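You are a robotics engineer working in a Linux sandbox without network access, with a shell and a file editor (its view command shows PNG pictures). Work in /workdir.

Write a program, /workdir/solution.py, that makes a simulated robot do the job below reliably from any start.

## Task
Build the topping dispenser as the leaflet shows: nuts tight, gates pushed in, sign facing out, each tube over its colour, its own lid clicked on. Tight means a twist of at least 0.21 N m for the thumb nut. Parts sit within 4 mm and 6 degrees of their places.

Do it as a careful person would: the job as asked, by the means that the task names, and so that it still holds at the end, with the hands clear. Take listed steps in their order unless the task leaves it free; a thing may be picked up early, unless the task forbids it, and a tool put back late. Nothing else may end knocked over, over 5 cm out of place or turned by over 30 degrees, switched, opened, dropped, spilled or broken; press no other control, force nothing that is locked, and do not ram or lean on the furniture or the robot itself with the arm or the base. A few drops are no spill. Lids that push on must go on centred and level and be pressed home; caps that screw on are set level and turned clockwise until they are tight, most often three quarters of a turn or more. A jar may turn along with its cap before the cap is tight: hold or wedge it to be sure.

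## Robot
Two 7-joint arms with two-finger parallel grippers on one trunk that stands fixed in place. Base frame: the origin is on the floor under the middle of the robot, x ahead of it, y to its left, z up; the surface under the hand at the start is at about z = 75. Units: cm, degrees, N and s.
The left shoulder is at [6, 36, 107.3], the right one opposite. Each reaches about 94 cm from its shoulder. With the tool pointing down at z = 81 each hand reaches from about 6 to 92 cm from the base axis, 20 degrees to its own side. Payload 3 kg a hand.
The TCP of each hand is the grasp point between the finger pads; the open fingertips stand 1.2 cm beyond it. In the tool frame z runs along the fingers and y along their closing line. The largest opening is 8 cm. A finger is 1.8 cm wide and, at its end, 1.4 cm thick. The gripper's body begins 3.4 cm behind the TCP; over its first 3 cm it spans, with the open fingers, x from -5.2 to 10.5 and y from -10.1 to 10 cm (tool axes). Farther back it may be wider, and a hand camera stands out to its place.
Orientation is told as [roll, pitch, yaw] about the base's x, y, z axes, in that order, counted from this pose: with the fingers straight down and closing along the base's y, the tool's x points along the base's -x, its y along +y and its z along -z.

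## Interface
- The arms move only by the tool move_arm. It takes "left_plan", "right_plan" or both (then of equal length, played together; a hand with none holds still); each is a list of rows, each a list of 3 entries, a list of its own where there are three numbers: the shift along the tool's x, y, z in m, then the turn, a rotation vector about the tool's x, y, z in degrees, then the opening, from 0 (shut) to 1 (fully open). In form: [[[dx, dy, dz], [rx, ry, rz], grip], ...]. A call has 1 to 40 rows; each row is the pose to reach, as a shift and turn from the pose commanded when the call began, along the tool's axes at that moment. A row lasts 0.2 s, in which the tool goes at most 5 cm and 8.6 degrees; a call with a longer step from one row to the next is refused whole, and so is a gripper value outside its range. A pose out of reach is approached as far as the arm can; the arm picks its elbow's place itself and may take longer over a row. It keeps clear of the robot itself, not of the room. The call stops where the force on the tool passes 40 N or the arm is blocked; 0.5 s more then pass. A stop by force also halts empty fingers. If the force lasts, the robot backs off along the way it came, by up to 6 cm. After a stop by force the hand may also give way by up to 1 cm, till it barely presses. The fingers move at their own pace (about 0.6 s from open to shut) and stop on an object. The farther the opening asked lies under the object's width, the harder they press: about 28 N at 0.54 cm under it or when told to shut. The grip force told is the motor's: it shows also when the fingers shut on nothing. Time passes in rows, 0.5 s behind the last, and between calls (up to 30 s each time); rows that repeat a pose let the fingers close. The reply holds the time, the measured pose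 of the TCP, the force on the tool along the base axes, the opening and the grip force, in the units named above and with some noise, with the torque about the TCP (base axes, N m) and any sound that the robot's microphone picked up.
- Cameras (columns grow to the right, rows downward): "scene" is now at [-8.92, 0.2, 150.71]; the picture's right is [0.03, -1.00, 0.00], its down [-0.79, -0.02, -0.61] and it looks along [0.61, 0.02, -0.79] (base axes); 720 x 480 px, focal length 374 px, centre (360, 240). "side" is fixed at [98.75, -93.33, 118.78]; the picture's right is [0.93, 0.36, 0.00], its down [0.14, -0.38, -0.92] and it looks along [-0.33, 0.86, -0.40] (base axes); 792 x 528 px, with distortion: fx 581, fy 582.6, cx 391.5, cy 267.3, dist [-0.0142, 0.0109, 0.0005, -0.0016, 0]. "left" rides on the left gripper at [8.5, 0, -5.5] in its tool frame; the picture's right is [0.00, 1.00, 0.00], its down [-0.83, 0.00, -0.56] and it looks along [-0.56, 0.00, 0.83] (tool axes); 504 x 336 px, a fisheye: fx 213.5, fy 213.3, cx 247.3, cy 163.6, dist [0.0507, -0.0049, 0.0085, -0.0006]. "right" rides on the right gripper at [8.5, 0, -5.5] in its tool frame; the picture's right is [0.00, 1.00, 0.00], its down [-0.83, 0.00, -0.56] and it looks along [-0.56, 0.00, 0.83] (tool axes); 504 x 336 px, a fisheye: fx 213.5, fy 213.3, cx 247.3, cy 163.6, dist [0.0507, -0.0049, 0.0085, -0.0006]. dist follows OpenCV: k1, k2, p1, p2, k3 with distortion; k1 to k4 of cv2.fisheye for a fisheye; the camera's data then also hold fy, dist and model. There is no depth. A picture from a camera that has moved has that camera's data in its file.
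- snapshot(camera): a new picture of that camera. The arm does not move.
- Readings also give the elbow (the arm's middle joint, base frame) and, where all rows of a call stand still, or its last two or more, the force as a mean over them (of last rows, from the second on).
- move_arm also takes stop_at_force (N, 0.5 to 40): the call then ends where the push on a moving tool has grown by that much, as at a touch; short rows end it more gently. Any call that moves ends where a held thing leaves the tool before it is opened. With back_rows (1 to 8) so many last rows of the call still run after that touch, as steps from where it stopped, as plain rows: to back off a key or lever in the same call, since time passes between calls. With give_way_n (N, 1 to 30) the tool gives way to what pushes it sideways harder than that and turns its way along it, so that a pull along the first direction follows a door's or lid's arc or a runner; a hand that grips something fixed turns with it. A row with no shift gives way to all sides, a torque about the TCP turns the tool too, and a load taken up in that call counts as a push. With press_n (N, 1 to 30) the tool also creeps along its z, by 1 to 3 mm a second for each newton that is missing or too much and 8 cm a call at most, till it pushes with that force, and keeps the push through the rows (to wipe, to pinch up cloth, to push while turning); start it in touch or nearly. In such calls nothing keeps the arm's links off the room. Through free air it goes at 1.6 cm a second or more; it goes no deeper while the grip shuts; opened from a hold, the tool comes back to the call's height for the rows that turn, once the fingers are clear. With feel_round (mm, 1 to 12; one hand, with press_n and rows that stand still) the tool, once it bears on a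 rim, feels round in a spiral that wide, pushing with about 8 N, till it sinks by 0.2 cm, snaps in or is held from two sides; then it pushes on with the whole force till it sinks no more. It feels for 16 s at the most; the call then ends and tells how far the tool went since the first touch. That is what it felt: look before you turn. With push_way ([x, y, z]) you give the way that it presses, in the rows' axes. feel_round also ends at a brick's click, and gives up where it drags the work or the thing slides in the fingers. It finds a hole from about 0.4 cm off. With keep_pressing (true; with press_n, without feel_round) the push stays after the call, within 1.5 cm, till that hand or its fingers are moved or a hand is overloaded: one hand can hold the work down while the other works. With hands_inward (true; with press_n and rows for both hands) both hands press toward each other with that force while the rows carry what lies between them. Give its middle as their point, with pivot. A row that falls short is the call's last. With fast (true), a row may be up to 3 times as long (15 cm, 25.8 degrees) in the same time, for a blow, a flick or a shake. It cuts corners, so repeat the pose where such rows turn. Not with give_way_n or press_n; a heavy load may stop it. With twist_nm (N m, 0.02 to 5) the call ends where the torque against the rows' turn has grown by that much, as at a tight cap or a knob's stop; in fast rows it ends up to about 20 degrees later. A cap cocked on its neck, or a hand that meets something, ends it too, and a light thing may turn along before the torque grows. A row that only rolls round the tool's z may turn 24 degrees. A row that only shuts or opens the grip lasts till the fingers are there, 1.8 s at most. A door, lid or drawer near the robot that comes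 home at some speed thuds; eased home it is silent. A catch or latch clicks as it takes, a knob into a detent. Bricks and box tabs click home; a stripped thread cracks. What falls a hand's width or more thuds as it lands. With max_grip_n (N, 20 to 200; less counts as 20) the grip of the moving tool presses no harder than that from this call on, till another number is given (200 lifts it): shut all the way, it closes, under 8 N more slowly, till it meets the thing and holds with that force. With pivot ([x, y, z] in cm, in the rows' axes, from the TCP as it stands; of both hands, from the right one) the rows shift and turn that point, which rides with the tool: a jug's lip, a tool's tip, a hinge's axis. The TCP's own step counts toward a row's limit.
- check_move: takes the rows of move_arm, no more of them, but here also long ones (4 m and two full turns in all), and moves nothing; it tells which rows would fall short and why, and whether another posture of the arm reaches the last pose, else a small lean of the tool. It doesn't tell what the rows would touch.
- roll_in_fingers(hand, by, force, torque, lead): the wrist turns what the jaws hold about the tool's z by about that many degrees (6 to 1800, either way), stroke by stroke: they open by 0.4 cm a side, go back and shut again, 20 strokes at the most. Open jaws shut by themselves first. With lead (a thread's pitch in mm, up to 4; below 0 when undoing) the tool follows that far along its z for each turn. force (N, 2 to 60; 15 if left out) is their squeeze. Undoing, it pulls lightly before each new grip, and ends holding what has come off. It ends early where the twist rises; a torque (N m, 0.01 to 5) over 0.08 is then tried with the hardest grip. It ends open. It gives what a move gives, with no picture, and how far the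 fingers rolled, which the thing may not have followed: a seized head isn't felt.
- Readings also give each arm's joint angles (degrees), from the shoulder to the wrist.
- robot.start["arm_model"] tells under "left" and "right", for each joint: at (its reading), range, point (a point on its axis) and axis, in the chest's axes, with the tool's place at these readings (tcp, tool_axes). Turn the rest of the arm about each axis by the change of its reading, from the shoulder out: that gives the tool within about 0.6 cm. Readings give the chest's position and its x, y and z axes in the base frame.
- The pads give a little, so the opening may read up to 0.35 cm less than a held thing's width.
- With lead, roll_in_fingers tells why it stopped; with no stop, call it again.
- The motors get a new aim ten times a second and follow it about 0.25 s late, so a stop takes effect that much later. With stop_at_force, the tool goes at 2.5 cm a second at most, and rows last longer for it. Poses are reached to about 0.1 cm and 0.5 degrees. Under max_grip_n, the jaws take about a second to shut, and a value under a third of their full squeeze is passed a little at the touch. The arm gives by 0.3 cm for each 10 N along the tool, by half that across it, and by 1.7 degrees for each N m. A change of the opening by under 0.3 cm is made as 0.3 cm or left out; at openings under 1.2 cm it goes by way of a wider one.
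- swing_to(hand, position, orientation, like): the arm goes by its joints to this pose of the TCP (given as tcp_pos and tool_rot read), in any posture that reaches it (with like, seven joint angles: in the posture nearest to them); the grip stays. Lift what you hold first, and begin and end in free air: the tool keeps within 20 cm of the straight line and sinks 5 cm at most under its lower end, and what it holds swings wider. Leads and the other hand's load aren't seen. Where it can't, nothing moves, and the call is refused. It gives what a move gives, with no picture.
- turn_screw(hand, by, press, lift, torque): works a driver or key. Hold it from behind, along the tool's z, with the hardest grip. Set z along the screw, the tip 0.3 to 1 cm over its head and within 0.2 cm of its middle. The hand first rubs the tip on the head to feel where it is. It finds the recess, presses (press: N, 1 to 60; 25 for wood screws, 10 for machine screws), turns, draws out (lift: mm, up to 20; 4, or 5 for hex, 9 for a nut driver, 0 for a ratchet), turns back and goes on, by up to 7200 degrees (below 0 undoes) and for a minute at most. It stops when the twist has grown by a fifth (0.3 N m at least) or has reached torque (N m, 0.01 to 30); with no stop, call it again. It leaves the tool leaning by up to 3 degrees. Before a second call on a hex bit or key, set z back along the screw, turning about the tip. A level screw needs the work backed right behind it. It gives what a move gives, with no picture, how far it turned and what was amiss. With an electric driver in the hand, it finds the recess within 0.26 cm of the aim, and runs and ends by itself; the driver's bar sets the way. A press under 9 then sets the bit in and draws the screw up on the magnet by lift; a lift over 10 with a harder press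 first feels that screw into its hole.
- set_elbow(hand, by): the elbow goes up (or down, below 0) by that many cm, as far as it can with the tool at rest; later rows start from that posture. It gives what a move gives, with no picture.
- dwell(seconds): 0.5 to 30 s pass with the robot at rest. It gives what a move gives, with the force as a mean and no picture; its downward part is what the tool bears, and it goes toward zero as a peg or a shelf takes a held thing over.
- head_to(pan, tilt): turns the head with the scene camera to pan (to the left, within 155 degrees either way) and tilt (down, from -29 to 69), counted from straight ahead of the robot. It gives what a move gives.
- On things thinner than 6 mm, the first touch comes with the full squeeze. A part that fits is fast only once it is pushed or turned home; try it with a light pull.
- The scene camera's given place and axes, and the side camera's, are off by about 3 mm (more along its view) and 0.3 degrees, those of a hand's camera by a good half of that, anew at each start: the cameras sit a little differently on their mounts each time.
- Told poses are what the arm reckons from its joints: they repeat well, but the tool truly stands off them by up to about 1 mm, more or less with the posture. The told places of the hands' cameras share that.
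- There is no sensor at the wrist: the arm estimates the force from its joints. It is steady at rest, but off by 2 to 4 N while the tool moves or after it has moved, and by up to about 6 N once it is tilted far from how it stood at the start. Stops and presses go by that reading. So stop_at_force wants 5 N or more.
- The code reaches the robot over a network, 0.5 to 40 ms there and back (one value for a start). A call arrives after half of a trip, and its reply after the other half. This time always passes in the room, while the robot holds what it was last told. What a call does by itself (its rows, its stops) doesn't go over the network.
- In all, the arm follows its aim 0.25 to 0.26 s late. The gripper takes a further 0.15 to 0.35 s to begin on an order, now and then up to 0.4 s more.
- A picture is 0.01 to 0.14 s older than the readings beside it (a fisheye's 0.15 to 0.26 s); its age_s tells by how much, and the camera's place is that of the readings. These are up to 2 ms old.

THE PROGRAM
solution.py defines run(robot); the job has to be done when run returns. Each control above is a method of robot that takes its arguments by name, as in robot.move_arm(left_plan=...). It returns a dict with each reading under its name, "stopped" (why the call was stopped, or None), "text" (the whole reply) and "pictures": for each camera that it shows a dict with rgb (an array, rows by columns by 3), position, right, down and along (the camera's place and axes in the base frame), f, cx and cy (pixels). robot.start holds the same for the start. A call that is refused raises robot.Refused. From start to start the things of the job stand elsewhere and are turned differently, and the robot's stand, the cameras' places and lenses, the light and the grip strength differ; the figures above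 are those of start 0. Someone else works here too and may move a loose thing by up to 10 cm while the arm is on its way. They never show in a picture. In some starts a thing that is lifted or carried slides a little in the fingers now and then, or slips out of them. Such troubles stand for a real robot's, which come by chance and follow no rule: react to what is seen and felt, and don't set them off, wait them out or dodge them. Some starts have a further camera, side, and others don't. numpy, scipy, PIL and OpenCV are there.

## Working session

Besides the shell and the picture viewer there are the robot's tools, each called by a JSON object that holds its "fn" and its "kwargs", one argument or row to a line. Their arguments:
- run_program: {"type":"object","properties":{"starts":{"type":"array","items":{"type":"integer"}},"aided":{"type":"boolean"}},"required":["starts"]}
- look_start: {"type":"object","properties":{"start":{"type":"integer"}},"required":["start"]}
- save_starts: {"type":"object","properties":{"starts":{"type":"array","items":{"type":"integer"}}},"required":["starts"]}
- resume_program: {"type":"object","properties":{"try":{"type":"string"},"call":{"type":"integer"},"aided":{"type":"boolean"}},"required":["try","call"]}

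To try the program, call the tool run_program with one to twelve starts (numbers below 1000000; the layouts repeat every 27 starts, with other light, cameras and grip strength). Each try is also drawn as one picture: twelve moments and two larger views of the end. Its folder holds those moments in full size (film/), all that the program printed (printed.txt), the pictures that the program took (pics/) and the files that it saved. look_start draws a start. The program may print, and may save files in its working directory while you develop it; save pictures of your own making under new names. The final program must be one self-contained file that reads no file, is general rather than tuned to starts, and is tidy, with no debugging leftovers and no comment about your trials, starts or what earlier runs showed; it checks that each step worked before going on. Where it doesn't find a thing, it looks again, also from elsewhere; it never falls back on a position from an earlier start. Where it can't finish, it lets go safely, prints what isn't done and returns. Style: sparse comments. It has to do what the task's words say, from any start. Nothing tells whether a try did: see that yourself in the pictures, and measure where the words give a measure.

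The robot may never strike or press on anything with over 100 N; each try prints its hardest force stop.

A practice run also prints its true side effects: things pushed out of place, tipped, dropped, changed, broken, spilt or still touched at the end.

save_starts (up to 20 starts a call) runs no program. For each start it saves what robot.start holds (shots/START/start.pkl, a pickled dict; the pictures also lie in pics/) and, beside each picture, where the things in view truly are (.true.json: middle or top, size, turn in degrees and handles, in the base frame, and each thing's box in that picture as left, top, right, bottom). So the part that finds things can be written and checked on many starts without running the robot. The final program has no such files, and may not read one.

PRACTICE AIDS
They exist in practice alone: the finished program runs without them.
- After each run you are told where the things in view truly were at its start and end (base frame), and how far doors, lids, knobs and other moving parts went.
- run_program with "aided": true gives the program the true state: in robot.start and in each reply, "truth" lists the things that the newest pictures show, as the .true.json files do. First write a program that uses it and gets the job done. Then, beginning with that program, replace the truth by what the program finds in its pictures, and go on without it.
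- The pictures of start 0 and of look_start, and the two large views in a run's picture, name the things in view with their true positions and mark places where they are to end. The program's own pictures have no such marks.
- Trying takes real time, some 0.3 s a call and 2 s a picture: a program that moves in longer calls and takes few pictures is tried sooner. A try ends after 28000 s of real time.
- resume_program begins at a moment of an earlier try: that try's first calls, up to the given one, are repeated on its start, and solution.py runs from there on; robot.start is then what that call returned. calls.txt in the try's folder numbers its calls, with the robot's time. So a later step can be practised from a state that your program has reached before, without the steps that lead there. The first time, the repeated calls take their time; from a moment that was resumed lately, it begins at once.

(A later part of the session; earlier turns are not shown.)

```bash
cd /workdir && wc -l src/*.py && cat src/10_geometry.py
```

```text
  264 src/10_geometry.py
  149 src/20_parts.py
  260 src/30_view.py
  168 src/40_find.py
   60 src/45_bench.py
  233 src/50_arm.py
 1134 total
"""Builds the topping dispenser in the leaflet's order. Lengths in cm, angles in degrees."""
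import copy
import heapq
import itertools
from dataclasses import dataclass, field
from functools import cached_property, lru_cache

import cv2
import numpy as np
from scipy.spatial.transform import Rotation

TABLE_Z = 75.0
UP = np.array([0.0, 0.0, 1.0])


class Trouble(Exception):
    """A step did not work as planned."""


# ---------------------------------------------------------------- poses and solids

def shift(x=0.0, y=0.0, z=0.0):
    pose = np.eye(4)
    pose[:3, 3] = x, y, z
    return pose


def turn(x=0.0, y=0.0, z=0.0):
    pose = np.eye(4)
    pose[:3, :3] = cv2.Rodrigues(np.radians([x, y, z], dtype=float))[0]
    return pose


def inverse(pose):
    result = np.eye(4)
    result[:3, :3] = pose[:3, :3].T
    result[:3, 3] = -pose[:3, 3] @ pose[:3, :3]
    return result


def apply(pose, points):
    return np.asarray(points) @ pose[:3, :3].T + pose[:3, 3]


def unit(vector):
    return vector / (np.linalg.norm(vector) + 1e-12)


def raised(pose, height):
    return shift(z=height) @ pose


def rotvec(rotation):
    return Rotation.from_matrix(rotation[:3, :3]).as_rotvec(degrees=True)


def nudged(pose, change):
    """Shifts a pose and turns it about its own origin, both in base axes."""
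    result = turn(*change[3:]) @ pose
    result[:3, 3] = pose[:3, 3] + change[:3]
    return result


def difference(start, end):
    return np.r_[end[:3, 3] - start[:3, 3], rotvec(end @ inverse(start))]


def apart(start, end):
    change = difference(start, end)
    return np.linalg.norm(change[:3]), np.linalg.norm(change[3:])


def between(start, end, step, turn_step, long_way=False):
    change = difference(start, end)
    if long_way:
        change[3:] -= 360 * unit(change[3:])
    count = max(1, int(np.ceil(max(np.linalg.norm(change[:3]) / step, np.linalg.norm(change[3:]) / turn_step))))
    return [nudged(start, change * k / count) for k in range(1, count + 1)]


def yaw_of(pose):
    return np.degrees(np.arctan2(pose[1, 0], pose[0, 0]))


def tilt_of(pose):
    return np.degrees(np.arccos(np.clip(pose[2, 2], -1, 1)))


def wrapped(angle, period=360):
    return (angle + period / 2) % period - period / 2


def spread(low, high, step):
    return np.linspace(low, high, max(int(np.ceil((high - low) / step - 0.013)), 1) + 1)


def midpoints(low, high, step):
    marks = spread(low, high, step)
    return (marks[1:] + marks[:-1]) / 2


def thinned(rows, count):
    return rows[np.linspace(0, len(rows) - 1, min(count, len(rows))).astype(int)]


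def segment(start, end, step):
    start, end = np.asarray(start, float), np.asarray(end, float)
    length = np.linalg.norm(end - start)
    points = start + midpoints(0, length, step)[:, None] * (end - start) / length
    return np.hstack([points, np.tile((end - start) / length, (len(points), 1))])


def circle(x, y, z, radius, step):
    angle = midpoints(0, 2 * np.pi, min(step / radius, 0.5))
    cos, sin = np.cos(angle), np.sin(angle)
    return np.column_stack([x + radius * cos, y + radius * sin, z + 0 * cos, -sin, cos, 0 * cos])


class Box:
    """A block. Its holes are drilled from above and given as x, y, radius and the height of their floor."""

    def __init__(self, x, y, z, colour=None, drawn=True, holes=()):
        self.low, self.high = np.sort(np.array([x, y, z], float)).T
        self.colour, self.drawn, self.holes = colour, drawn, holes

    def distance(self, points):
        excess = np.maximum(self.low - points, points - self.high)
        worst = np.maximum(np.maximum(excess[..., 0], excess[..., 1]), excess[..., 2])
        outside = np.maximum(excess, 0)
        result = np.sqrt(np.einsum("...i,...i", outside, outside)) + np.minimum(worst, 0)
        for x, y, radius, floor in self.holes:
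            inside = radius - np.hypot(points[..., 0] - x, points[..., 1] - y)
            result = np.maximum(result, np.minimum(inside, points[..., 2] - floor))
        return result

    def hides(self, points, eye):
        way = eye - points + 1e-9
        first, second = (self.low + 0.02 - points) / way, (self.high - 0.02 - points) / way
        enter, leave = np.minimum(first, second).max(1), np.maximum(first, second).min(1)
        return np.maximum(enter, 0) < np.minimum(leave, 1)

    def edges(self, step):
        corners = [np.where(bits, self.high, self.low) for bits in itertools.product((0, 1), repeat=3)]
        return ([segment(a, b, step) for a, b in itertools.combinations(corners, 2) if (a != b).sum() == 1]
                + [circle(x, y, self.high[2], radius, step) for x, y, radius, _ in self.holes])

    def flanks(self, eye, step):
        return []

    def skin(self, step):
        marks = [spread(low, high, step) for low, high in zip(self.low, self.high)]
        grid = np.stack(np.meshgrid(*marks), -1).reshape(-1, 3)
        return grid[np.abs(self.distance(grid)) < 1e-6]


class Round:
    """An upright cylinder or cone, with an optional bore."""

    def __init__(self, z, radius, colour=None, bore=0.0, at=(0, 0), drawn=True):
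        self.z, self.radii = z, np.broadcast_to(radius, 2)
        self.bore, self.at = bore, np.array(at, float)
        self.colour, self.drawn = colour, drawn

    def distance(self, points):
        radial = np.hypot(points[..., 0] - self.at[0], points[..., 1] - self.at[1])
        side = radial - np.interp(points[..., 2], self.z, self.radii)
        if self.bore:
            side = np.maximum(side, self.bore - radial)
        end = np.maximum(self.z[0] - points[..., 2], points[..., 2] - self.z[1])
        return np.hypot(np.maximum(side, 0), np.maximum(end, 0)) + np.minimum(np.maximum(side, end), 0)

    def hides(self, points, eye):
        way = eye - points + 1e-9
        start, flat = points[:, :2] - self.at, way[:, :2]
        a, b, c = (flat ** 2).sum(1), (start * flat).sum(1), (start ** 2).sum(1)
        root = np.sqrt(np.maximum(b * b - a * (c - (self.radii.min() - 0.02) ** 2), 0))
        ends = (np.array([[self.z[0] + 0.02], [self.z[1] - 0.02]]) - points[:, 2]) / way[:, 2]
        enter = np.maximum(np.maximum((-b - root) / a, ends.min(0)), 0)
        leave = np.minimum(np.minimum((-b + root) / a, ends.max(0)), 1)
        widest = np.maximum(c + enter * (2 * b + enter * a), c + leave * (2 * b + leave * a))
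        return (enter < leave) & (widest > (self.bore + 0.02) ** 2)

    def edges(self, step):
        rims = [circle(*self.at, z, radius, step) for z, radius in zip(self.z, self.radii)]
        return rims + [circle(*self.at, z, self.bore, step) for z in self.z if self.bore]

    def flanks(self, eye, step):
        offset = eye[:2] - self.at
        slope = (self.radii[1] - self.radii[0]) / (self.z[1] - self.z[0])
        cosine = (self.radii[0] + slope * (eye[2] - self.z[0])) / (np.hypot(*offset) + 1e-9)
        if abs(cosine) > 0.9:
            return []
        angles = np.arctan2(offset[1], offset[0]) + np.arccos(cosine) * np.array([-1, 1])
        return [segment(*[np.r_[self.at + radius * side, z] for z, radius in zip(self.z, self.radii)], step)
                for side in np.column_stack([np.cos(angles), np.sin(angles)])]

    def skin(self, step):
        rings = [(z, np.interp(z, self.z, self.radii)) for z in spread(*self.z, step)]
        rings += [(z, r) for z, radius in zip(self.z, self.radii)
                  for r in spread(max(self.bore, 0.1), radius, step)[:-1]]
        return np.vstack([circle(*self.at, z, radius, step)[:, :3] for z, radius in rings])


class Shape:
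    """A union of solids. Its edges are rows of a point and a direction."""

    def __init__(self, solids, lines=(), step=0.3):
        self.solids, self.lines, self.step = solids, list(lines), step

    def distance(self, points):
        return np.min([solid.distance(points) for solid in self.solids], axis=0)

    def hides(self, points, eye):
        return np.any([solid.hides(points, eye) for solid in self.solids], axis=0)

    @cached_property
    def creases(self):
        edges = np.vstack([edge for solid in self.solids if solid.drawn for edge in solid.edges(self.step)])
        first = np.cross(edges[:, 3:], np.where(np.abs(edges[:, 5:]) > 0.9, [1, 0, 0], UP))
        second = np.cross(edges[:, 3:], first)
        filled = sum(self.distance(edges[:, :3] + a * first + b * second) < 0
                     for a in (-0.04, 0.04) for b in (-0.02, 0.02))
        return np.vstack([edges[filled % 2 == 1]] + self.lines)

    def all_edges(self, eye):
        flanks = [edge for solid in self.solids if solid.drawn for edge in solid.flanks(eye, self.step)]
        return np.vstack([self.creases] + flanks)

    def outline(self, eye):
        edges = self.all_edges(eye)
        return edges[~self.hides(edges[:, :3], eye)]

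    @cached_property
    def skin(self):
        points = np.vstack([solid.skin(max(0.6, self.step)) for solid in self.solids])
        return points[self.distance(points) > -0.05]

    @cached_property
    def hulls(self):
        return [solid.skin(5) for solid in self.solids]

    @cached_property
    def paint(self):
        coats = [(solid.skin(2 * self.step), solid.colour) for solid in self.solids if solid.colour]
        points = np.vstack([points for points, _ in coats])
        colours = np.concatenate([[colour] * len(points) for points, colour in coats])
        outside = self.distance(points) > -0.01
        return points[outside], colours[outside]

    def painted(self, eye, count):
        """Some points of the surface (with an eye, those that it sees) and their colours."""
        points, colours = self.paint
        chosen = np.random.default_rng(0).permutation(len(points))[:count]
        if eye is not None:
            chosen = chosen[~self.hides(points[chosen], eye)]
        return points[chosen], colours[chosen]

    @cached_property
    def centre(self):
        return (self.skin.min(0) + self.skin.max(0)) / 2

    @cached_property
    def radius(self):
        return np.linalg.norm(self.skin - self.centre, axis=1).max()
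```

```bash
cd /workdir && cat src/20_parts.py src/30_view.py
```

```text
# ---------------------------------------------------------------- the kit

SIDES = (-1, 1)
PITCH = 7.6
ROW_Y = 0.8
POST_X = 14.0
CLIP_Y = -4.85
BASE_TOP = 1.5
POST_TOP = 9.5
BRIDGE_TOP = POST_TOP + 1.2
FLAVOURS = ("brown", "pink", "green")
ANY_WAY = tuple(range(0, 360, 15))


@dataclass(frozen=True)
class Grip:
    """Where the TCP goes on a part, how wide the part is there, and the hand's turns about the part's z."""
    centre: tuple
    width: float
    yaws: tuple = (0, 180)
    cost: float = 0.0


@dataclass(eq=False)
class Kind:
    name: str
    shape: Shape
    period: int = 360
    grips: tuple = ()
    tipped: tuple = ()

    def resting(self, rotation):
        return shift(z=-apply(rotation, self.shape.skin)[:, 2].min()) @ rotation


@dataclass(eq=False)
class Thing:
    kind: Kind
    pose: np.ndarray
    score: float = 1.0
    flavour: str = None
    fitted: bool = False

    @property
    def centre(self):
        return apply(self.pose, self.kind.shape.centre)

    def distance(self, points):
        return self.kind.shape.distance(apply(inverse(self.pose), points))


def span(half, middle=0.0):
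    return middle - half, middle + half


def stand_shape():
    rib, clip = (BASE_TOP, BASE_TOP + 0.4), (BASE_TOP, 2.8)
    solids = [Box(span(15.75), span(6.04), (0, BASE_TOP), "black")]
    for side in SIDES:
        solids += [Round((BASE_TOP, POST_TOP), 0.9, at=(side * POST_X, ROW_Y)),
                   Round((POST_TOP, 11.8), 0.38, at=(side * POST_X, ROW_Y)),
                   Box(span(6.05), span(0.16, ROW_Y + side * 4.08), rib),
                   Box(span(0.16, side * 11.9), span(2.5, ROW_Y), rib),
                   Box(span(0.15, side * 9.3), span(0.62, CLIP_Y), clip)]
        solids += [Box(span(0.85, side * 8.3), span(0.19, CLIP_Y + cheek * 0.43), clip) for cheek in SIDES]
    return Shape(solids)


def tray_shape():
    solids = [Box(span(11.5), span(3.72), (0, 0.2), "grey")]
    for side in SIDES:
        solids += [Box(span(11.5), span(0.12, side * 3.6), (0.2, 1.65)),
                   Box(span(0.12, side * 11.38), span(3.72), (0.2, 1.65))]
    return Shape(solids + [Round((0.2, 0.5), 2.86, bore=2.62, at=(k * PITCH, 0)) for k in (-1, 0, 1)])


def bridge_shape():
    ribs = [Box(span(0.125, k * PITCH + side * 2.645), span(2.2), (1.2, 1.6)) for k in (-1, 0, 1) for side in SIDES]
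    holes = [(k * PITCH, 0, 1.15, -9) for k in (-1, 0, 1)] + [(side * POST_X, 0, 0.47, -9) for side in SIDES]
    return Shape([Box(span(15.7), span(2.8), (0, 1.2), "wood", holes=holes)] + ribs)


def valve_shape():
    return Shape([Round((0, 2.2), 1.06), Box(span(2.4), span(2.5), (2.2, 2.66), "grey"),
                  *[Box((side * 1.59, side * 2.4), span(2.5), (2.66, 3.52)) for side in SIDES],
                  Box(span(2.4), span(2.5), (3.52, 4.04), "grey"), Round((4.04, 5.5), 2.06, bore=1.56)], step=0.2)


def sign_shape():
    labels = [Box(span(2.8, 6 * k), (-0.23, -0.2), (1.4, 2.5), colour, drawn=False)
              for k, colour in enumerate(FLAVOURS, -1)]
    return Shape([Box(span(9), span(0.2), (0, 2.6))] + labels, step=0.2)


def cup_shape():
    return Shape([Round((0, 0.33), 2.45), Round((0.33, 3.15), 2.45, "grey", bore=2.16)], step=0.2)


def gate_shape():
    return Shape([Box(span(1.39), (-1.85, 3.18), (0, 0.73), "orange"),
                  Box(span(1.34), (-3.18, -1.85), (0, 2.53), "orange")], step=0.2)


def tube_shape():
    return Shape([Round((0, 1.9), 1.5, "filled"), Round((1.9, 3.2), (1.5, 2.5), "filled"),
                  Round((3.2, 7.5), 2.5, "filled"), Round((7.5, 9.2), 2.5)], step=0.2)


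def holder_shape():
    rails = [Box(span(6), (side * 0.4, side * 0.95), (0.6, 1.6), "wood") for side in SIDES]
    return Shape([Box(span(6), span(2.24), (0, 0.6), "wood")] + rails)


def round_grips(width, *heights):
    return tuple(Grip((0, 0, z), width, ANY_WAY, 0.3 * k) for k, z in enumerate(heights))


ON_SIDE, UPSIDE_DOWN = turn(x=90), turn(x=180)
ACROSS = (90, 270)
STAND = Kind("stand", stand_shape())
TRAY = Kind("crumb tray", tray_shape(), 180, tuple(Grip((0, side * 3.65, 1.95), 0.3) for side in SIDES))
BRIDGE = Kind("bridge", bridge_shape(), 180, (Grip((0, 0, 1.4), 5.6), Grip((0, 0, 1.7), 5.6, cost=0.5)))
CUP = Kind("cup", cup_shape(), 0, round_grips(4.9, 2.95, 3.25, 2.0), (ON_SIDE, UPSIDE_DOWN))
NUT = Kind("thumb nut", Shape([Round((0, 1.37), 1.47, "black", bore=0.39)], step=0.2), 0,
           round_grips(2.95, 1.45, 1.75), (ON_SIDE,))
VALVE = Kind("valve body", valve_shape(), 180,
             round_grips(4.1, 5.45, 5.75) + (Grip((0, 0, 4.0), 4.8, ACROSS, 0.2), Grip((0, 0, 3.7), 5.0, cost=0.4)),
             tuple(turn(*axis) for tilt in (56, 90, 103) for axis in ((tilt, 0), (0, tilt))) + (UPSIDE_DOWN,))
GATE = Kind("slide gate", gate_shape(), 360,
            (Grip((0, -2.9, 2.0), 2.7, ACROSS), Grip((0, -2.5, 1.9), 2.7, ACROSS, 0.3),
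             Grip((0, -3.4, 2.0), 2.7, ACROSS, 1.5), Grip((0, -2.52, 2.4), 1.35, cost=0.5)),
            (turn(y=90), turn(y=-90), turn(x=90), turn(x=-160)))
TUBE = Kind("tube", tube_shape(), 0, round_grips(5.0, 7.4, 8.4), (ON_SIDE,))
LIDS = [Kind(f"{colour} lid", Shape([Round((0, 1.4), 2.75, colour)], step=0.2), 0,
             round_grips(5.5, 1.45, 1.75), (ON_SIDE,)) for colour in FLAVOURS]
SIGN = Kind("sign", sign_shape(), 360, (Grip((0, 0, 2.6), 0.4),), (turn(x=90), turn(x=-90)))
HOLDER = Kind("sign holder", holder_shape(), 180)
RACK_HOLES = [(8.2 * k, y, radius, 0.65) for k in (-1, 0, 1) for y, radius in ((3.68, 1.62), (-4.31, 1.23))]
RACK = Kind("rack", Shape([Box(span(11.5), span(7.35), (0, 2.75), "wood", holes=RACK_HOLES)]))
LEAFLET = Kind("leaflet", Shape([Box(span(21), (0, 0.1), (0.5, 30.5), "grey")],
                                [segment((x, 0, 1.3), (x, 0, 27.4), 0.6) for x in (-10.1, 0, 10.1)]
                                + [segment((-20, 0, z), (20, 0, z), 0.6) for z in (10, 18.7, 27.4)], step=0.6))
LEAFLET_LEAN = turn(x=-30)
EASEL_FOOT = Kind("easel", Shape([Box(span(21), (0, 18.5), (0, 0.5))], step=1))
TABLE_HALF = np.array([40.5, 60.0])
TABLE = Kind("table", Shape([Box(*map(span, TABLE_HALF), (-0.1, 0), "grey")], step=1.5), 180)
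WALL = Kind("wall", Shape([Box(span(150), (0, 40), (0, 100))], step=10))


# ---------------------------------------------------------------- pictures and edge fitting

PLAN_FOCAL, PLAN_HALF = 170, 290


def ramp(value, zero, one):
    return np.clip((value - zero) / (one - zero), 0, 1)


def likeness(colour, tone):
    """How well tones (logarithms of RGB over the table's grey) match a named colour."""
    red, green, blue = tone[..., 0], tone[..., 1], tone[..., 2]
    redness, yellowness, light = red - green, (red + green) / 2 - blue, (red + green + blue) / 3
    hue, chroma = np.degrees(np.arctan2(yellowness, redness)), np.hypot(redness, yellowness)
    if colour == "grey":
        return ramp(chroma, 0.34, 0.22) * ramp(light, -1.1, -0.6)
    if colour == "black":
        return ramp(chroma, 0.3, 0.18) * ramp(light, -0.15, -0.55)
    if colour == "filled":
        return np.max([likeness(name, tone) for name in ("black", "pink", "green")], axis=0)
    low, high, least = {"pink": (-25, 20, 0.25), "brown": (25, 65, 0.12), "orange": (40, 75, 0.65),
                        "wood": (55, 88, 0.28), "green": (98, 170, 0.25)}[colour]
    match = ramp(hue, low - 10, low) * ramp(hue, high + 10, high) * ramp(chroma, 0.55 * least, least)
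    if colour == "orange":
        return match * ramp(redness, 0.25, 0.36)
    return match * ramp(light, -0.1, -0.45) if colour == "brown" else match


def fingertip_edges():
    """The sharp edges of the open hand's black pads, in the tool frame."""
    ends = [((0.88, 4.15, 1.0), (0.88, 4.7, 1.0)), ((0.88, 4.917, 0.9), (0.88, 4.933, -0.35)),
            ((0.6, 4.771, -0.55), (-0.7, 4.765, -0.55)), ((-0.88, 4.1, -0.48), (-0.88, 4.6, -0.48))]
    return np.vstack([segment(*np.array(pair) * (1, side, 1), 0.1) for side in SIDES for pair in ends])


PADS = Shape([], [fingertip_edges()], step=0.2)


@lru_cache(maxsize=None)
def hand_outline(gap):
    solids = [Box(span(2.6), span(10.3), (-10, -3.2))]
    for side in SIDES:
        solids += [Box(span(1.1), (side * (gap / 2 - 0.1), side * (gap / 2 + 1.6)), (-1, 1.35)),
                   Box(span(1.3), (side * gap / 2, side * (gap / 2 + 2.6)), (-3.4, -0.3))]
    return Shape(solids)


class View:
    """A picture from a hand's fisheye camera."""

    def __init__(self, picture, tool, mount, gap, grey=None):
        self.tool, self.pose, self.hand = tool, tool @ mount, hand_outline(round(gap, 1))
        self.focal = np.array([picture["f"], picture["fy"]], np.float32)
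        self.middle = np.array([picture["cx"], picture["cy"]], np.float32)
        self.lens = np.array([*picture["dist"][::-1], 1], np.float32)
        self.rgb = cv2.GaussianBlur(np.asarray(picture["rgb"], np.float32), (0, 0), 0.6)
        self.grey = np.median(self.rgb[:200, 80:-80], axis=(0, 1)) if grey is None else grey
        self.carried = []
        self.plans = {}

    def in_tool_frame(self):
        view = copy.copy(self)
        view.tool, view.pose, view.carried = np.eye(4), inverse(self.tool) @ self.pose, []
        return view

    @property
    def eye(self):
        return self.pose[:3, 3]

    def pixels(self, local):
        off_axis = np.hypot(local[..., 0], local[..., 1]) + 1e-6
        angle = np.minimum(np.arctan2(off_axis, local[..., 2]), 1.6)
        scale = angle * np.polyval(self.lens, angle * angle) / off_axis
        return local[..., :2] * scale[..., None] * self.focal + self.middle

    def project(self, points):
        return self.pixels(apply(inverse(self.pose), points))

    def covers(self, pixels, border=3):
        height, width = self.rgb.shape[:2]
        offset = (pixels - self.middle) / self.focal
        return ((pixels[..., 0] > border) & (pixels[..., 0] < width - 1 - border) & (pixels[..., 1] > border)
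                & (pixels[..., 1] < height - 1 - border)
                & (np.hypot(offset[..., 0], offset[..., 1]) < 1.15 - border / self.focal[0]))

    def unhidden(self, points, blockers):
        keep = np.ones(len(points), bool)
        for shape, pose in [(self.hand, self.tool), *self.carried, *blockers]:
            way, offset = points - self.eye, apply(pose, shape.centre) - self.eye
            nearest = way * np.clip(way @ offset / (way ** 2).sum(1), 0, 1)[:, None]
            close = keep & (np.linalg.norm(nearest - offset, axis=1) < shape.radius)
            if close.any():
                keep[close] = ~shape.hides(apply(inverse(pose), points[close]), apply(inverse(pose), self.eye))
        return keep

    def tones(self, pixels):
        rgb = cv2.remap(self.rgb, pixels.astype(np.float32), None, cv2.INTER_LINEAR)
        return np.log((rgb + 12) / (self.grey + 12))

    def plan_mask(self, things):
        mask = np.ones((2 * PLAN_HALF, 2 * PLAN_HALF), np.uint8)
        for thing in things:
            for corners in thing.kind.shape.hulls:
                rays = apply(thing.pose, corners) - self.eye
                pixels = rays[:, 1::-1] / np.maximum(-rays[:, 2:], 1) * PLAN_FOCAL + PLAN_HALF
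                cv2.fillConvexPoly(mask, cv2.convexHull(np.round(pixels).astype(np.int32)), 0)
        return cv2.erode(mask, None, iterations=2)

    def plan(self, layer):
        """One layer of the picture as if the camera had looked straight down, weighted by steepness."""
        if not self.plans:
            marks = (np.arange(2 * PLAN_HALF, dtype=np.float32) - PLAN_HALF) / PLAN_FOCAL
            rays = np.stack(np.broadcast_arrays(marks[:, None], marks, np.float32(-1)), -1)
            pixels = self.pixels(rays @ self.pose[:3, :3].astype(np.float32))
            few = rays[2::4, 2::4]
            hidden = ~self.unhidden(self.eye + 30 * few.reshape(-1, 3), [])
            hidden = cv2.dilate(hidden.reshape(few.shape[:2]).astype(np.uint8), None).repeat(4, 0).repeat(4, 1)
            self.plans["weight"] = (self.covers(pixels) & (hidden == 0)) / (rays ** 2).sum(-1) ** 2
            self.plans["tones"] = self.tones(pixels)
        if layer not in self.plans:
            tones, weight = self.plans["tones"], self.plans["weight"]
            if layer == "edges":
                along_x, along_y = [cv2.Scharr(tones, -1, k, 1 - k) / 32 for k in (0, 1)]
                doubled = np.dstack([(along_y ** 2 - along_x ** 2).mean(2), (-2 * along_x * along_y).mean(2)])
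                self.plans[layer] = doubled * (weight / (np.linalg.norm(doubled, axis=2) + 0.02 ** 2))[..., None]
            else:
                self.plans[layer] = likeness(layer, tones) * weight
        return self.plans[layer]


class Matches:
    """The image edges that lie near the visible edges of a shape."""

    def __init__(self, view, shape, pose, reach, blockers=()):
        edges = PADS.lines[0] if shape is PADS else shape.outline(apply(inverse(pose), view.eye))
        points = apply(pose, edges[:, :3])
        pixels = view.project(points)
        along = view.project(apply(pose, edges[:, :3] + 0.02 * edges[:, 3:6])) - pixels
        length = np.linalg.norm(along, axis=1) + 1e-9
        keep = view.covers(pixels, reach + 2)
        keep &= length > 0.3 * 0.02 * view.focal[0] / np.linalg.norm(points - view.eye, axis=1)
        if shape is not PADS:
            keep[keep] = view.unhidden(points[keep], blockers)
        self.view, self.edges, self.pixels = view, edges[keep], pixels[keep]
        along = along[keep] / length[keep, None]
        self.normals = along[:, ::-1] * [1, -1]
        self.weight = np.minimum(1, length[keep] / 0.02 * shape.step / 4)
        self.offsets = self.strengths = np.zeros((0, 1))
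        if keep.any():
            self._scan(along, reach)

    def _scan(self, along, reach):
        steps = np.arange(-reach - 1, reach + 1.01, 0.5)
        grid = self.pixels[:, None] + steps[:, None] * self.normals[:, None]
        profile = np.mean([cv2.remap(self.view.rgb, (grid + side * along[:, None]).astype(np.float32), None,
                                     cv2.INTER_CUBIC) for side in (-1.2, 0, 1.2)], axis=0)
        slope = np.sqrt(((profile[:, 2:] - profile[:, :-2]) ** 2).mean(2))
        left, mid, right = slope[:, :-2], slope[:, 1:-1], slope[:, 2:]
        peak = (mid > left) & (mid >= right)
        self.offsets = steps[2:-2] + np.where(peak, 0.25 * (left - right) / (left - 2 * mid + right - 1e-9), 0)
        self.strengths = np.where(peak, mid / (1.5 + 0.015 * profile[:, 2:-2].mean(2)), 0)

    def across(self, pixels):
        return ((pixels - self.pixels) * self.normals).sum(1)

    def pull(self, moved, width):
        """For each edge point, the offset of its likeliest image edge and the trust in that."""
        if not len(moved):
            return moved, moved
        nearness = np.exp(-0.5 * ((self.offsets - moved[:, None]) / width) ** 2)
        best = np.arange(len(moved)), (nearness * self.strengths).argmax(1)
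        power = self.strengths[best] ** 2
        rival = (self.strengths * (np.abs(self.offsets - self.offsets[best][:, None]) < 3.5)).max(1)
        return self.offsets[best], self.weight * nearness[best] * power / (power + 1 + 0.1 * rival ** 2)


def settle(matches, moved, sigma, prior, widths):
    """Robust least squares for the change that puts model edges on image edges.

    moved(change) gives the edge points' movements across their edges, one array for each Matches.
    """
    free = np.flatnonzero(sigma)
    base = np.concatenate(moved(np.zeros(len(sigma))))
    jacobian = np.column_stack([(np.concatenate(moved(1e-3 * np.eye(len(sigma))[k])) - base) / 1e-3 for k in free])
    cuts = np.cumsum([len(match.pixels) for match in matches])[:-1]
    stiffness = np.diag(1 / sigma[free] ** 2)
    change = np.zeros(len(sigma))
    for width in np.repeat(widths, 3):
        pulls = [match.pull(part, width)
                 for match, part in zip(matches, np.split(base + jacobian @ change[free], cuts))]
        offset, trust = map(np.concatenate, zip(*pulls))
        normal = jacobian.T @ (jacobian * trust[:, None]) + stiffness
        change[free] = np.linalg.solve(normal, jacobian.T @ (trust * (offset - base)) + stiffness @ prior[free])
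    return change


def agreement(matches, width=1.0):
    trust = sum(match.pull(np.zeros(len(match.pixels)), width)[1].sum() for match in matches)
    return trust / (sum(match.weight.sum() for match in matches) + 3)


def fit(shape, guess, views, sigma, blockers=(), reach=6, start=None):
    """Refines a pose by its edges. Returns it, with the share of the edges that were found."""
    pose = guess if start is None else start
    for search, widths in ((reach, [reach / 2, reach / 3]), (5, [2, 1.4, 1]), (4, [1, 0.7])):
        matches = [Matches(view, shape, pose, search, blockers) for view in views]

        def moved(change):
            return [match.across(match.view.project(apply(nudged(pose, change), match.edges[:, :3])))
                    for match in matches]

        pose = nudged(pose, settle(matches, moved, np.array(sigma, float), difference(pose, guess), widths))
    return pose, agreement([Matches(view, shape, pose, 4, blockers) for view in views])


def remount(views, correction):
    for view in views:
        view.pose, view.plans = view.pose @ correction, {}


def align_with_fingertips(views):
    """Shifts the camera of some open-handed views so that the fingertips appear where they are."""
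    matches = [Matches(view.in_tool_frame(), PADS, np.eye(4), 16) for view in views]

    def trust(error):
        return sum(match.pull(match.across(match.view.project(match.edges[:, :3] + error)), 1.2)[1].sum()
                   for match in matches)

    marks = spread(-0.6, 0.6, 0.06)
    error = np.array(max(itertools.product((-0.2, 0, 0.2), marks, marks), key=trust))
    remount(views, shift(*-error @ matches[0].view.pose[:3, :3]))


def calibrate(views, things):
    """Corrects the camera of some open-handed views so that they agree on the things and on the fingertips."""
    poses = [thing.pose for thing in things]
    sigma = np.r_[[0.15] * 3, [0.4] * 3, [0.5, 0.5, 0.03, 0, 0, 2] * len(things)]
    for widths in ([3, 2], [2, 1.4], [1.2, 1]):
        matches = [(None, Matches(view, PADS, view.tool, 5)) for view in views]
        for k, (thing, pose) in enumerate(zip(things, poses)):
            blockers = [(other.kind.shape, other.pose) for other in things if other is not thing]
            matches += [(k, Matches(view, thing.kind.shape, pose, 6, blockers)) for view in views
                        if np.linalg.norm(view.eye - thing.centre) < 55 and thing.kind.shape.radius < 19]

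        def moved(change):
            changes, result = change.reshape(-1, 6), []
            for k, match in matches:
                if changes[0].any() or k is not None and changes[k + 1].any():
                    camera = match.view.pose @ nudged(np.eye(4), changes[0])
                    place = match.view.tool if k is None else nudged(poses[k], changes[k + 1])
                    result.append(match.across(match.view.pixels(apply(inverse(camera) @ place, match.edges[:, :3]))))
                else:
                    result.append(np.zeros(len(match.pixels)))
            return result

        best = settle([match for _, match in matches], moved, sigma, 0 * sigma, widths).reshape(-1, 6)
        remount(views, nudged(np.eye(4), best[0]))
        poses = list(map(nudged, poses, best[1:]))
```

```bash
cd /workdir && cat src/40_find.py src/45_bench.py
```

```text
# ---------------------------------------------------------------- finding things

class Sweep:
    """The edges and colours of several views, laid over each other level by level on a grid."""
    CELL = 0.35
    BINS = 12
    TOP = 13

    def __init__(self, views, low, high, masked=()):
        self.views, self.low = views, np.array(low, float)
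        self.size = np.ceil((high - self.low) / self.CELL).astype(int)
        self.masks = [view.plan_mask(masked) for view in views]
        self.layers, self.planes = {}, {}

    def blend(self, level, layer):
        if layer not in self.layers:
            self.layers[layer] = [cv2.copyTo(view.plan(layer), mask) for view, mask in zip(self.views, self.masks)]
        total = 0
        for view, picture in zip(self.views, self.layers[layer]):
            height = max(view.eye[2] - TABLE_Z - level * self.CELL, 2)
            zoom = PLAN_FOCAL / height
            corner = (self.low - view.eye[:2]) * zoom + PLAN_HALF
            mapping = np.array([[zoom * self.CELL, 0, corner[1]], [0, zoom * self.CELL, corner[0]]])
            total = total + cv2.warpAffine(picture, mapping, self.size[::-1].tolist(),
                                           flags=cv2.INTER_LINEAR | cv2.WARP_INVERSE_MAP)
        return total

    def plane(self, level, layer):
        """A colour's share, or for a number the evidence of edges that run that way."""
        if (level, layer) not in self.planes:
            if layer in ("weight", "edges"):
                result = self.blend(level, layer)
            else:
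                if isinstance(layer, str):
                    result = self.blend(level, layer)
                else:
                    angle, edges = 2 * np.pi * layer / self.BINS, self.plane(level, "edges")
                    result = edges[..., 0] * float(np.cos(angle)) + edges[..., 1] * float(np.sin(angle))
                result = (100 * result / (self.plane(level, "weight") + 0.03)).astype(np.int16)
            self.planes[level, layer] = result
        return self.planes[level, layer]

    def total(self, cells, layers, low, high):
        result = np.zeros(high - low, np.int16)
        for (x, y, level), layer in zip(cells.tolist(), layers):
            x0, y0 = low[0] + x, low[1] + y
            part = self.plane(level, layer)[max(x0, 0):max(high[0] + x, 0), max(y0, 0):max(high[1] + y, 0)]
            x0, y0 = max(-x0, 0), max(-y0, 0)
            result[x0:x0 + part.shape[0], y0:y0 + part.shape[1]] += part
        return result / np.float32(100 * len(cells))

    def proposals(self, kind, rest, count, centre=None, reach=None, yaws=None):
        """The likeliest poses of a kind that lies as rest says, but anywhere and turned any way."""
        shape = kind.shape
        rest = shift(*-apply(rest, shape.centre)[:2]) @ rest
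        edges, (spots, colours) = shape.outline(apply(inverse(rest), [0, 0, 60])), shape.painted(None, 60)
        edges = thinned(edges[apply(rest, edges[:, :3])[:, 2] < self.TOP], 150)
        spots, colours = [part[apply(rest, spots)[:, 2] < self.TOP] for part in (spots, colours)]
        low, high = np.zeros(2, int), self.size
        if centre is not None:
            low, high = [np.clip((centre[:2] + side * reach - self.low) / self.CELL, 0, self.size).astype(int)
                         for side in SIDES]
            if (low == high).any():
                return []
        yaws = yaws or (0, max(kind.period, 1) if abs(rest[2, 2]) > 0.99 else 360)
        best, best_yaw = np.full(high - low, -1, np.float32), np.zeros(high - low, np.float32)
        for yaw in np.arange(*yaws, np.degrees(0.6 / shape.radius)):
            pose = turn(z=yaw) @ rest
            ways = edges[:, 3:] @ pose[:3, :3].T
            bins = np.round(np.arctan2(ways[:, 1], ways[:, 0]) / np.pi * self.BINS).astype(int) % self.BINS
            score = self.total(np.round(apply(pose, edges[:, :3]) / self.CELL).astype(int), bins.tolist(), low, high)
            score *= 0.1 + self.total(np.round(apply(pose, spots) / self.CELL).astype(int), colours, low, high)
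            best_yaw[score > best] = yaw
            np.maximum(best, score, out=best)
        peaks = np.argwhere(best == cv2.dilate(best, np.ones((7, 7), np.uint8)))
        peaks = peaks[np.argsort(-best[tuple(peaks.T)])[:count]]
        return [(best[x, y], shift(*self.low + (low + (x, y)) * self.CELL, TABLE_Z) @ turn(z=best_yaw[x, y]) @ rest)
                for x, y in peaks]


ON_TABLE = (0.5, 0.5, 0.03, 0, 0, 5)


def best_views(shape, pose, views, blockers, count):
    points = apply(pose, thinned(shape.skin, 30))
    worth = [(view.covers(view.project(points)) & view.unhidden(points, blockers)).mean()
             / np.linalg.norm(points.mean(0) - view.eye) for view in views]
    return [views[k] for k in np.argsort(worth)[::-1][:count] if worth[k] >= 0.3 * max(worth)]


def colour_match(shape, pose, views, blockers):
    matches = []
    for view in views:
        points, colours = shape.painted(apply(inverse(pose), view.eye), 200)
        points = apply(pose, points)
        pixels = view.project(points)
        seen = view.covers(pixels) & view.unhidden(points, blockers)
        for colour in set(colours):
            chosen = seen & (colours == colour)
            if chosen.any():
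                matches.extend(likeness(colour, view.tones(pixels[None, chosen]))[0])
    return sum(matches) / (len(matches) + 2)


def examine(kind, guess, views, others, sigma=ON_TABLE):
    """Fits a kind near a guess. The thing's score tells how well it matches the pictures."""
    blockers = [(other.kind.shape, other.pose) for other in others]
    views = best_views(kind.shape, guess, views, blockers, 4 if kind.shape.radius < 8 else 8)
    pose, edges = fit(kind.shape, guess, views, sigma, blockers)
    return Thing(kind, pose, edges * colour_match(kind.shape, pose, views, blockers) ** 0.5)


def overlaps(thing, others, depth=0.25):
    for other in others:
        if other.kind in (RACK, HOLDER) and thing.pose[2, 3] > TABLE_Z + 0.4 and tilt_of(thing.pose) < 5:
            continue
        offset = np.linalg.norm(thing.centre - other.centre)
        if offset < thing.kind.shape.radius + other.kind.shape.radius:
            for first, second in ((thing, other), (other, thing)):
                distances = first.distance(apply(second.pose, thinned(second.kind.shape.skin, 400)))
                if offset < 2.2 or distances.min() < -depth or (distances < 0).mean() > 0.5 * depth:
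                    return True
    return False


def candidates(kind, rests, sweep, known, table, count):
    found = []
    for rest in rests:
        free = (pose for _, pose in sweep.proposals(kind, rest, 60)
                if on_table(table, pose[:3, 3]) and not overlaps(Thing(kind, pose), known, 0.6))
        found += [examine(kind, pose, sweep.views, known) for pose in itertools.islice(free, count)]
    return found


def in_rack(kinds, rack, sweep, known):
    found = []
    for kind, (x, y, _, floor) in itertools.product(kinds & {TUBE, VALVE}, RACK_HOLES):
        for _, pose in sweep.proposals(kind, shift(z=floor), 1, apply(rack.pose, (x, y, 0)), 1):
            found.append(examine(kind, pose, sweep.views, known))
    return found


def on_table(table, points, border=0.0):
    return (np.abs(apply(inverse(table.pose), points)[..., :2]) < TABLE_HALF - border).all()


def accept(found, wanted, known, least):
    """Moves the best of the found things that don't run into each other from wanted to known."""
    for thing in sorted(found, key=lambda thing: -thing.score):
        if thing.score >= least and thing.kind in wanted and not overlaps(thing, known):
            wanted.remove(thing.kind)
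            known.append(thing)


def pinkness(tube, views, others):
    """Ranks a tube's filling from green (low) to pink (high). The wall is clear only where seen face on."""
    blockers = [(other.kind.shape, other.pose) for other in others if other is not tube]
    wall = np.vstack([circle(0, 0, z, 2.5, 0.5)[:, :3] for z in (3.6, 4.6, 5.6, 6.6)])
    points, normals = apply(tube.pose, wall), wall * [0.4, 0.4, 0] @ tube.pose[:3, :3].T
    values, weights = [], []
    for view in views:
        way, pixels = view.eye - points, view.project(points)
        facing = np.maximum((way * normals).sum(1) / np.linalg.norm(way, axis=1), 0)
        weights.append(facing ** 4 * (view.covers(pixels) & view.unhidden(points, blockers)) + 1e-9)
        values.append(view.tones(pixels[None])[0] @ [0.75, -1.25, 0.5])
    return np.average(values, weights=weights)


LARGE = (STAND, RACK, BRIDGE, HOLDER, TRAY)
SMALL = (*LIDS, *(TUBE, GATE, CUP, VALVE) * 3, NUT, NUT)
SURE, POSSIBLE = 0.42, 0.22


class Bench:
    """What stands where on the table."""

    def __init__(self, views):
        self.area = (15, -95), (118, 95)
        sweep = Sweep(views, *self.area)
        self.table = Thing(TABLE, sweep.proposals(TABLE, np.eye(4), 1, yaws=(-20, 20))[0][1])
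        leaflet = max(candidates(LEAFLET, [LEAFLET_LEAN], sweep, [], self.table, 8), key=lambda thing: thing.score)
        ends = [self.table.pose @ turn(z=yaw) @ shift(y=TABLE_HALF[1]) for yaw in (0, 180)]
        self.things = [leaflet, Thing(EASEL_FOOT, leaflet.pose @ inverse(LEAFLET_LEAN))]
        self.wall = Thing(WALL, min(ends, key=lambda end: self.clutter(end, views)))

    def clutter(self, end, views):
        """How much is to be seen beyond an end of the table. A wall shows nothing."""
        x, z = np.meshgrid(spread(-38, 38, 0.5), spread(11, 20, 3))
        points = apply(end, np.dstack([x, 0 * x, z]))
        changes = []
        for view in views:
            pixels = view.project(points)
            seen = view.covers(pixels, 8) & view.unhidden(points.reshape(-1, 3), self.blockers()).reshape(x.shape)
            seen = cv2.erode(seen.astype(np.uint8), np.ones((1, 9), np.uint8)) > 0
            changes.extend(np.abs(np.diff(view.tones(pixels).mean(2)))[seen[:, 1:]] > 0.08)
        return np.mean(changes)

    def blockers(self, *ignored):
        return [(thing.kind.shape, thing.pose) for thing in self.others(*ignored)]

    def others(self, *ignored):
        return [thing for thing in self.things if thing not in ignored]

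    def every(self, *kinds):
        return [thing for thing in self.things if thing.kind in kinds]

    def the(self, kind):
        return self.every(kind)[0]

    def search(self, wanted, views, known, area=None):
        """Looks for the wanted kinds (with repeats) between the known things. Returns what it found."""
        area, wanted, count, known = area or self.area, list(wanted), len(known), list(known)

        def gather(kinds, sweep, tipped=False):
            return [thing for kind in dict.fromkeys(kinds) for thing in candidates(
                kind, [np.eye(4), *map(kind.resting, kind.tipped * tipped)], sweep, known, self.table,
                2 + 2 * wanted.count(kind))]

        sweep = Sweep(views, *area, [thing for thing in known if thing.kind not in (RACK, HOLDER)])
        for kind in [kind for kind in LARGE if kind in wanted]:
            accept(gather([kind], sweep), wanted, known, POSSIBLE)
        racked = [thing for rack in known if rack.kind is RACK for thing in in_rack(set(wanted), rack, sweep, known)]
        for tipped, least in ((False, SURE), (True, POSSIBLE)):
            if wanted:
                accept(racked + gather(wanted, Sweep(views, *area, known), tipped), wanted, known, least)
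        return known[count:]
```

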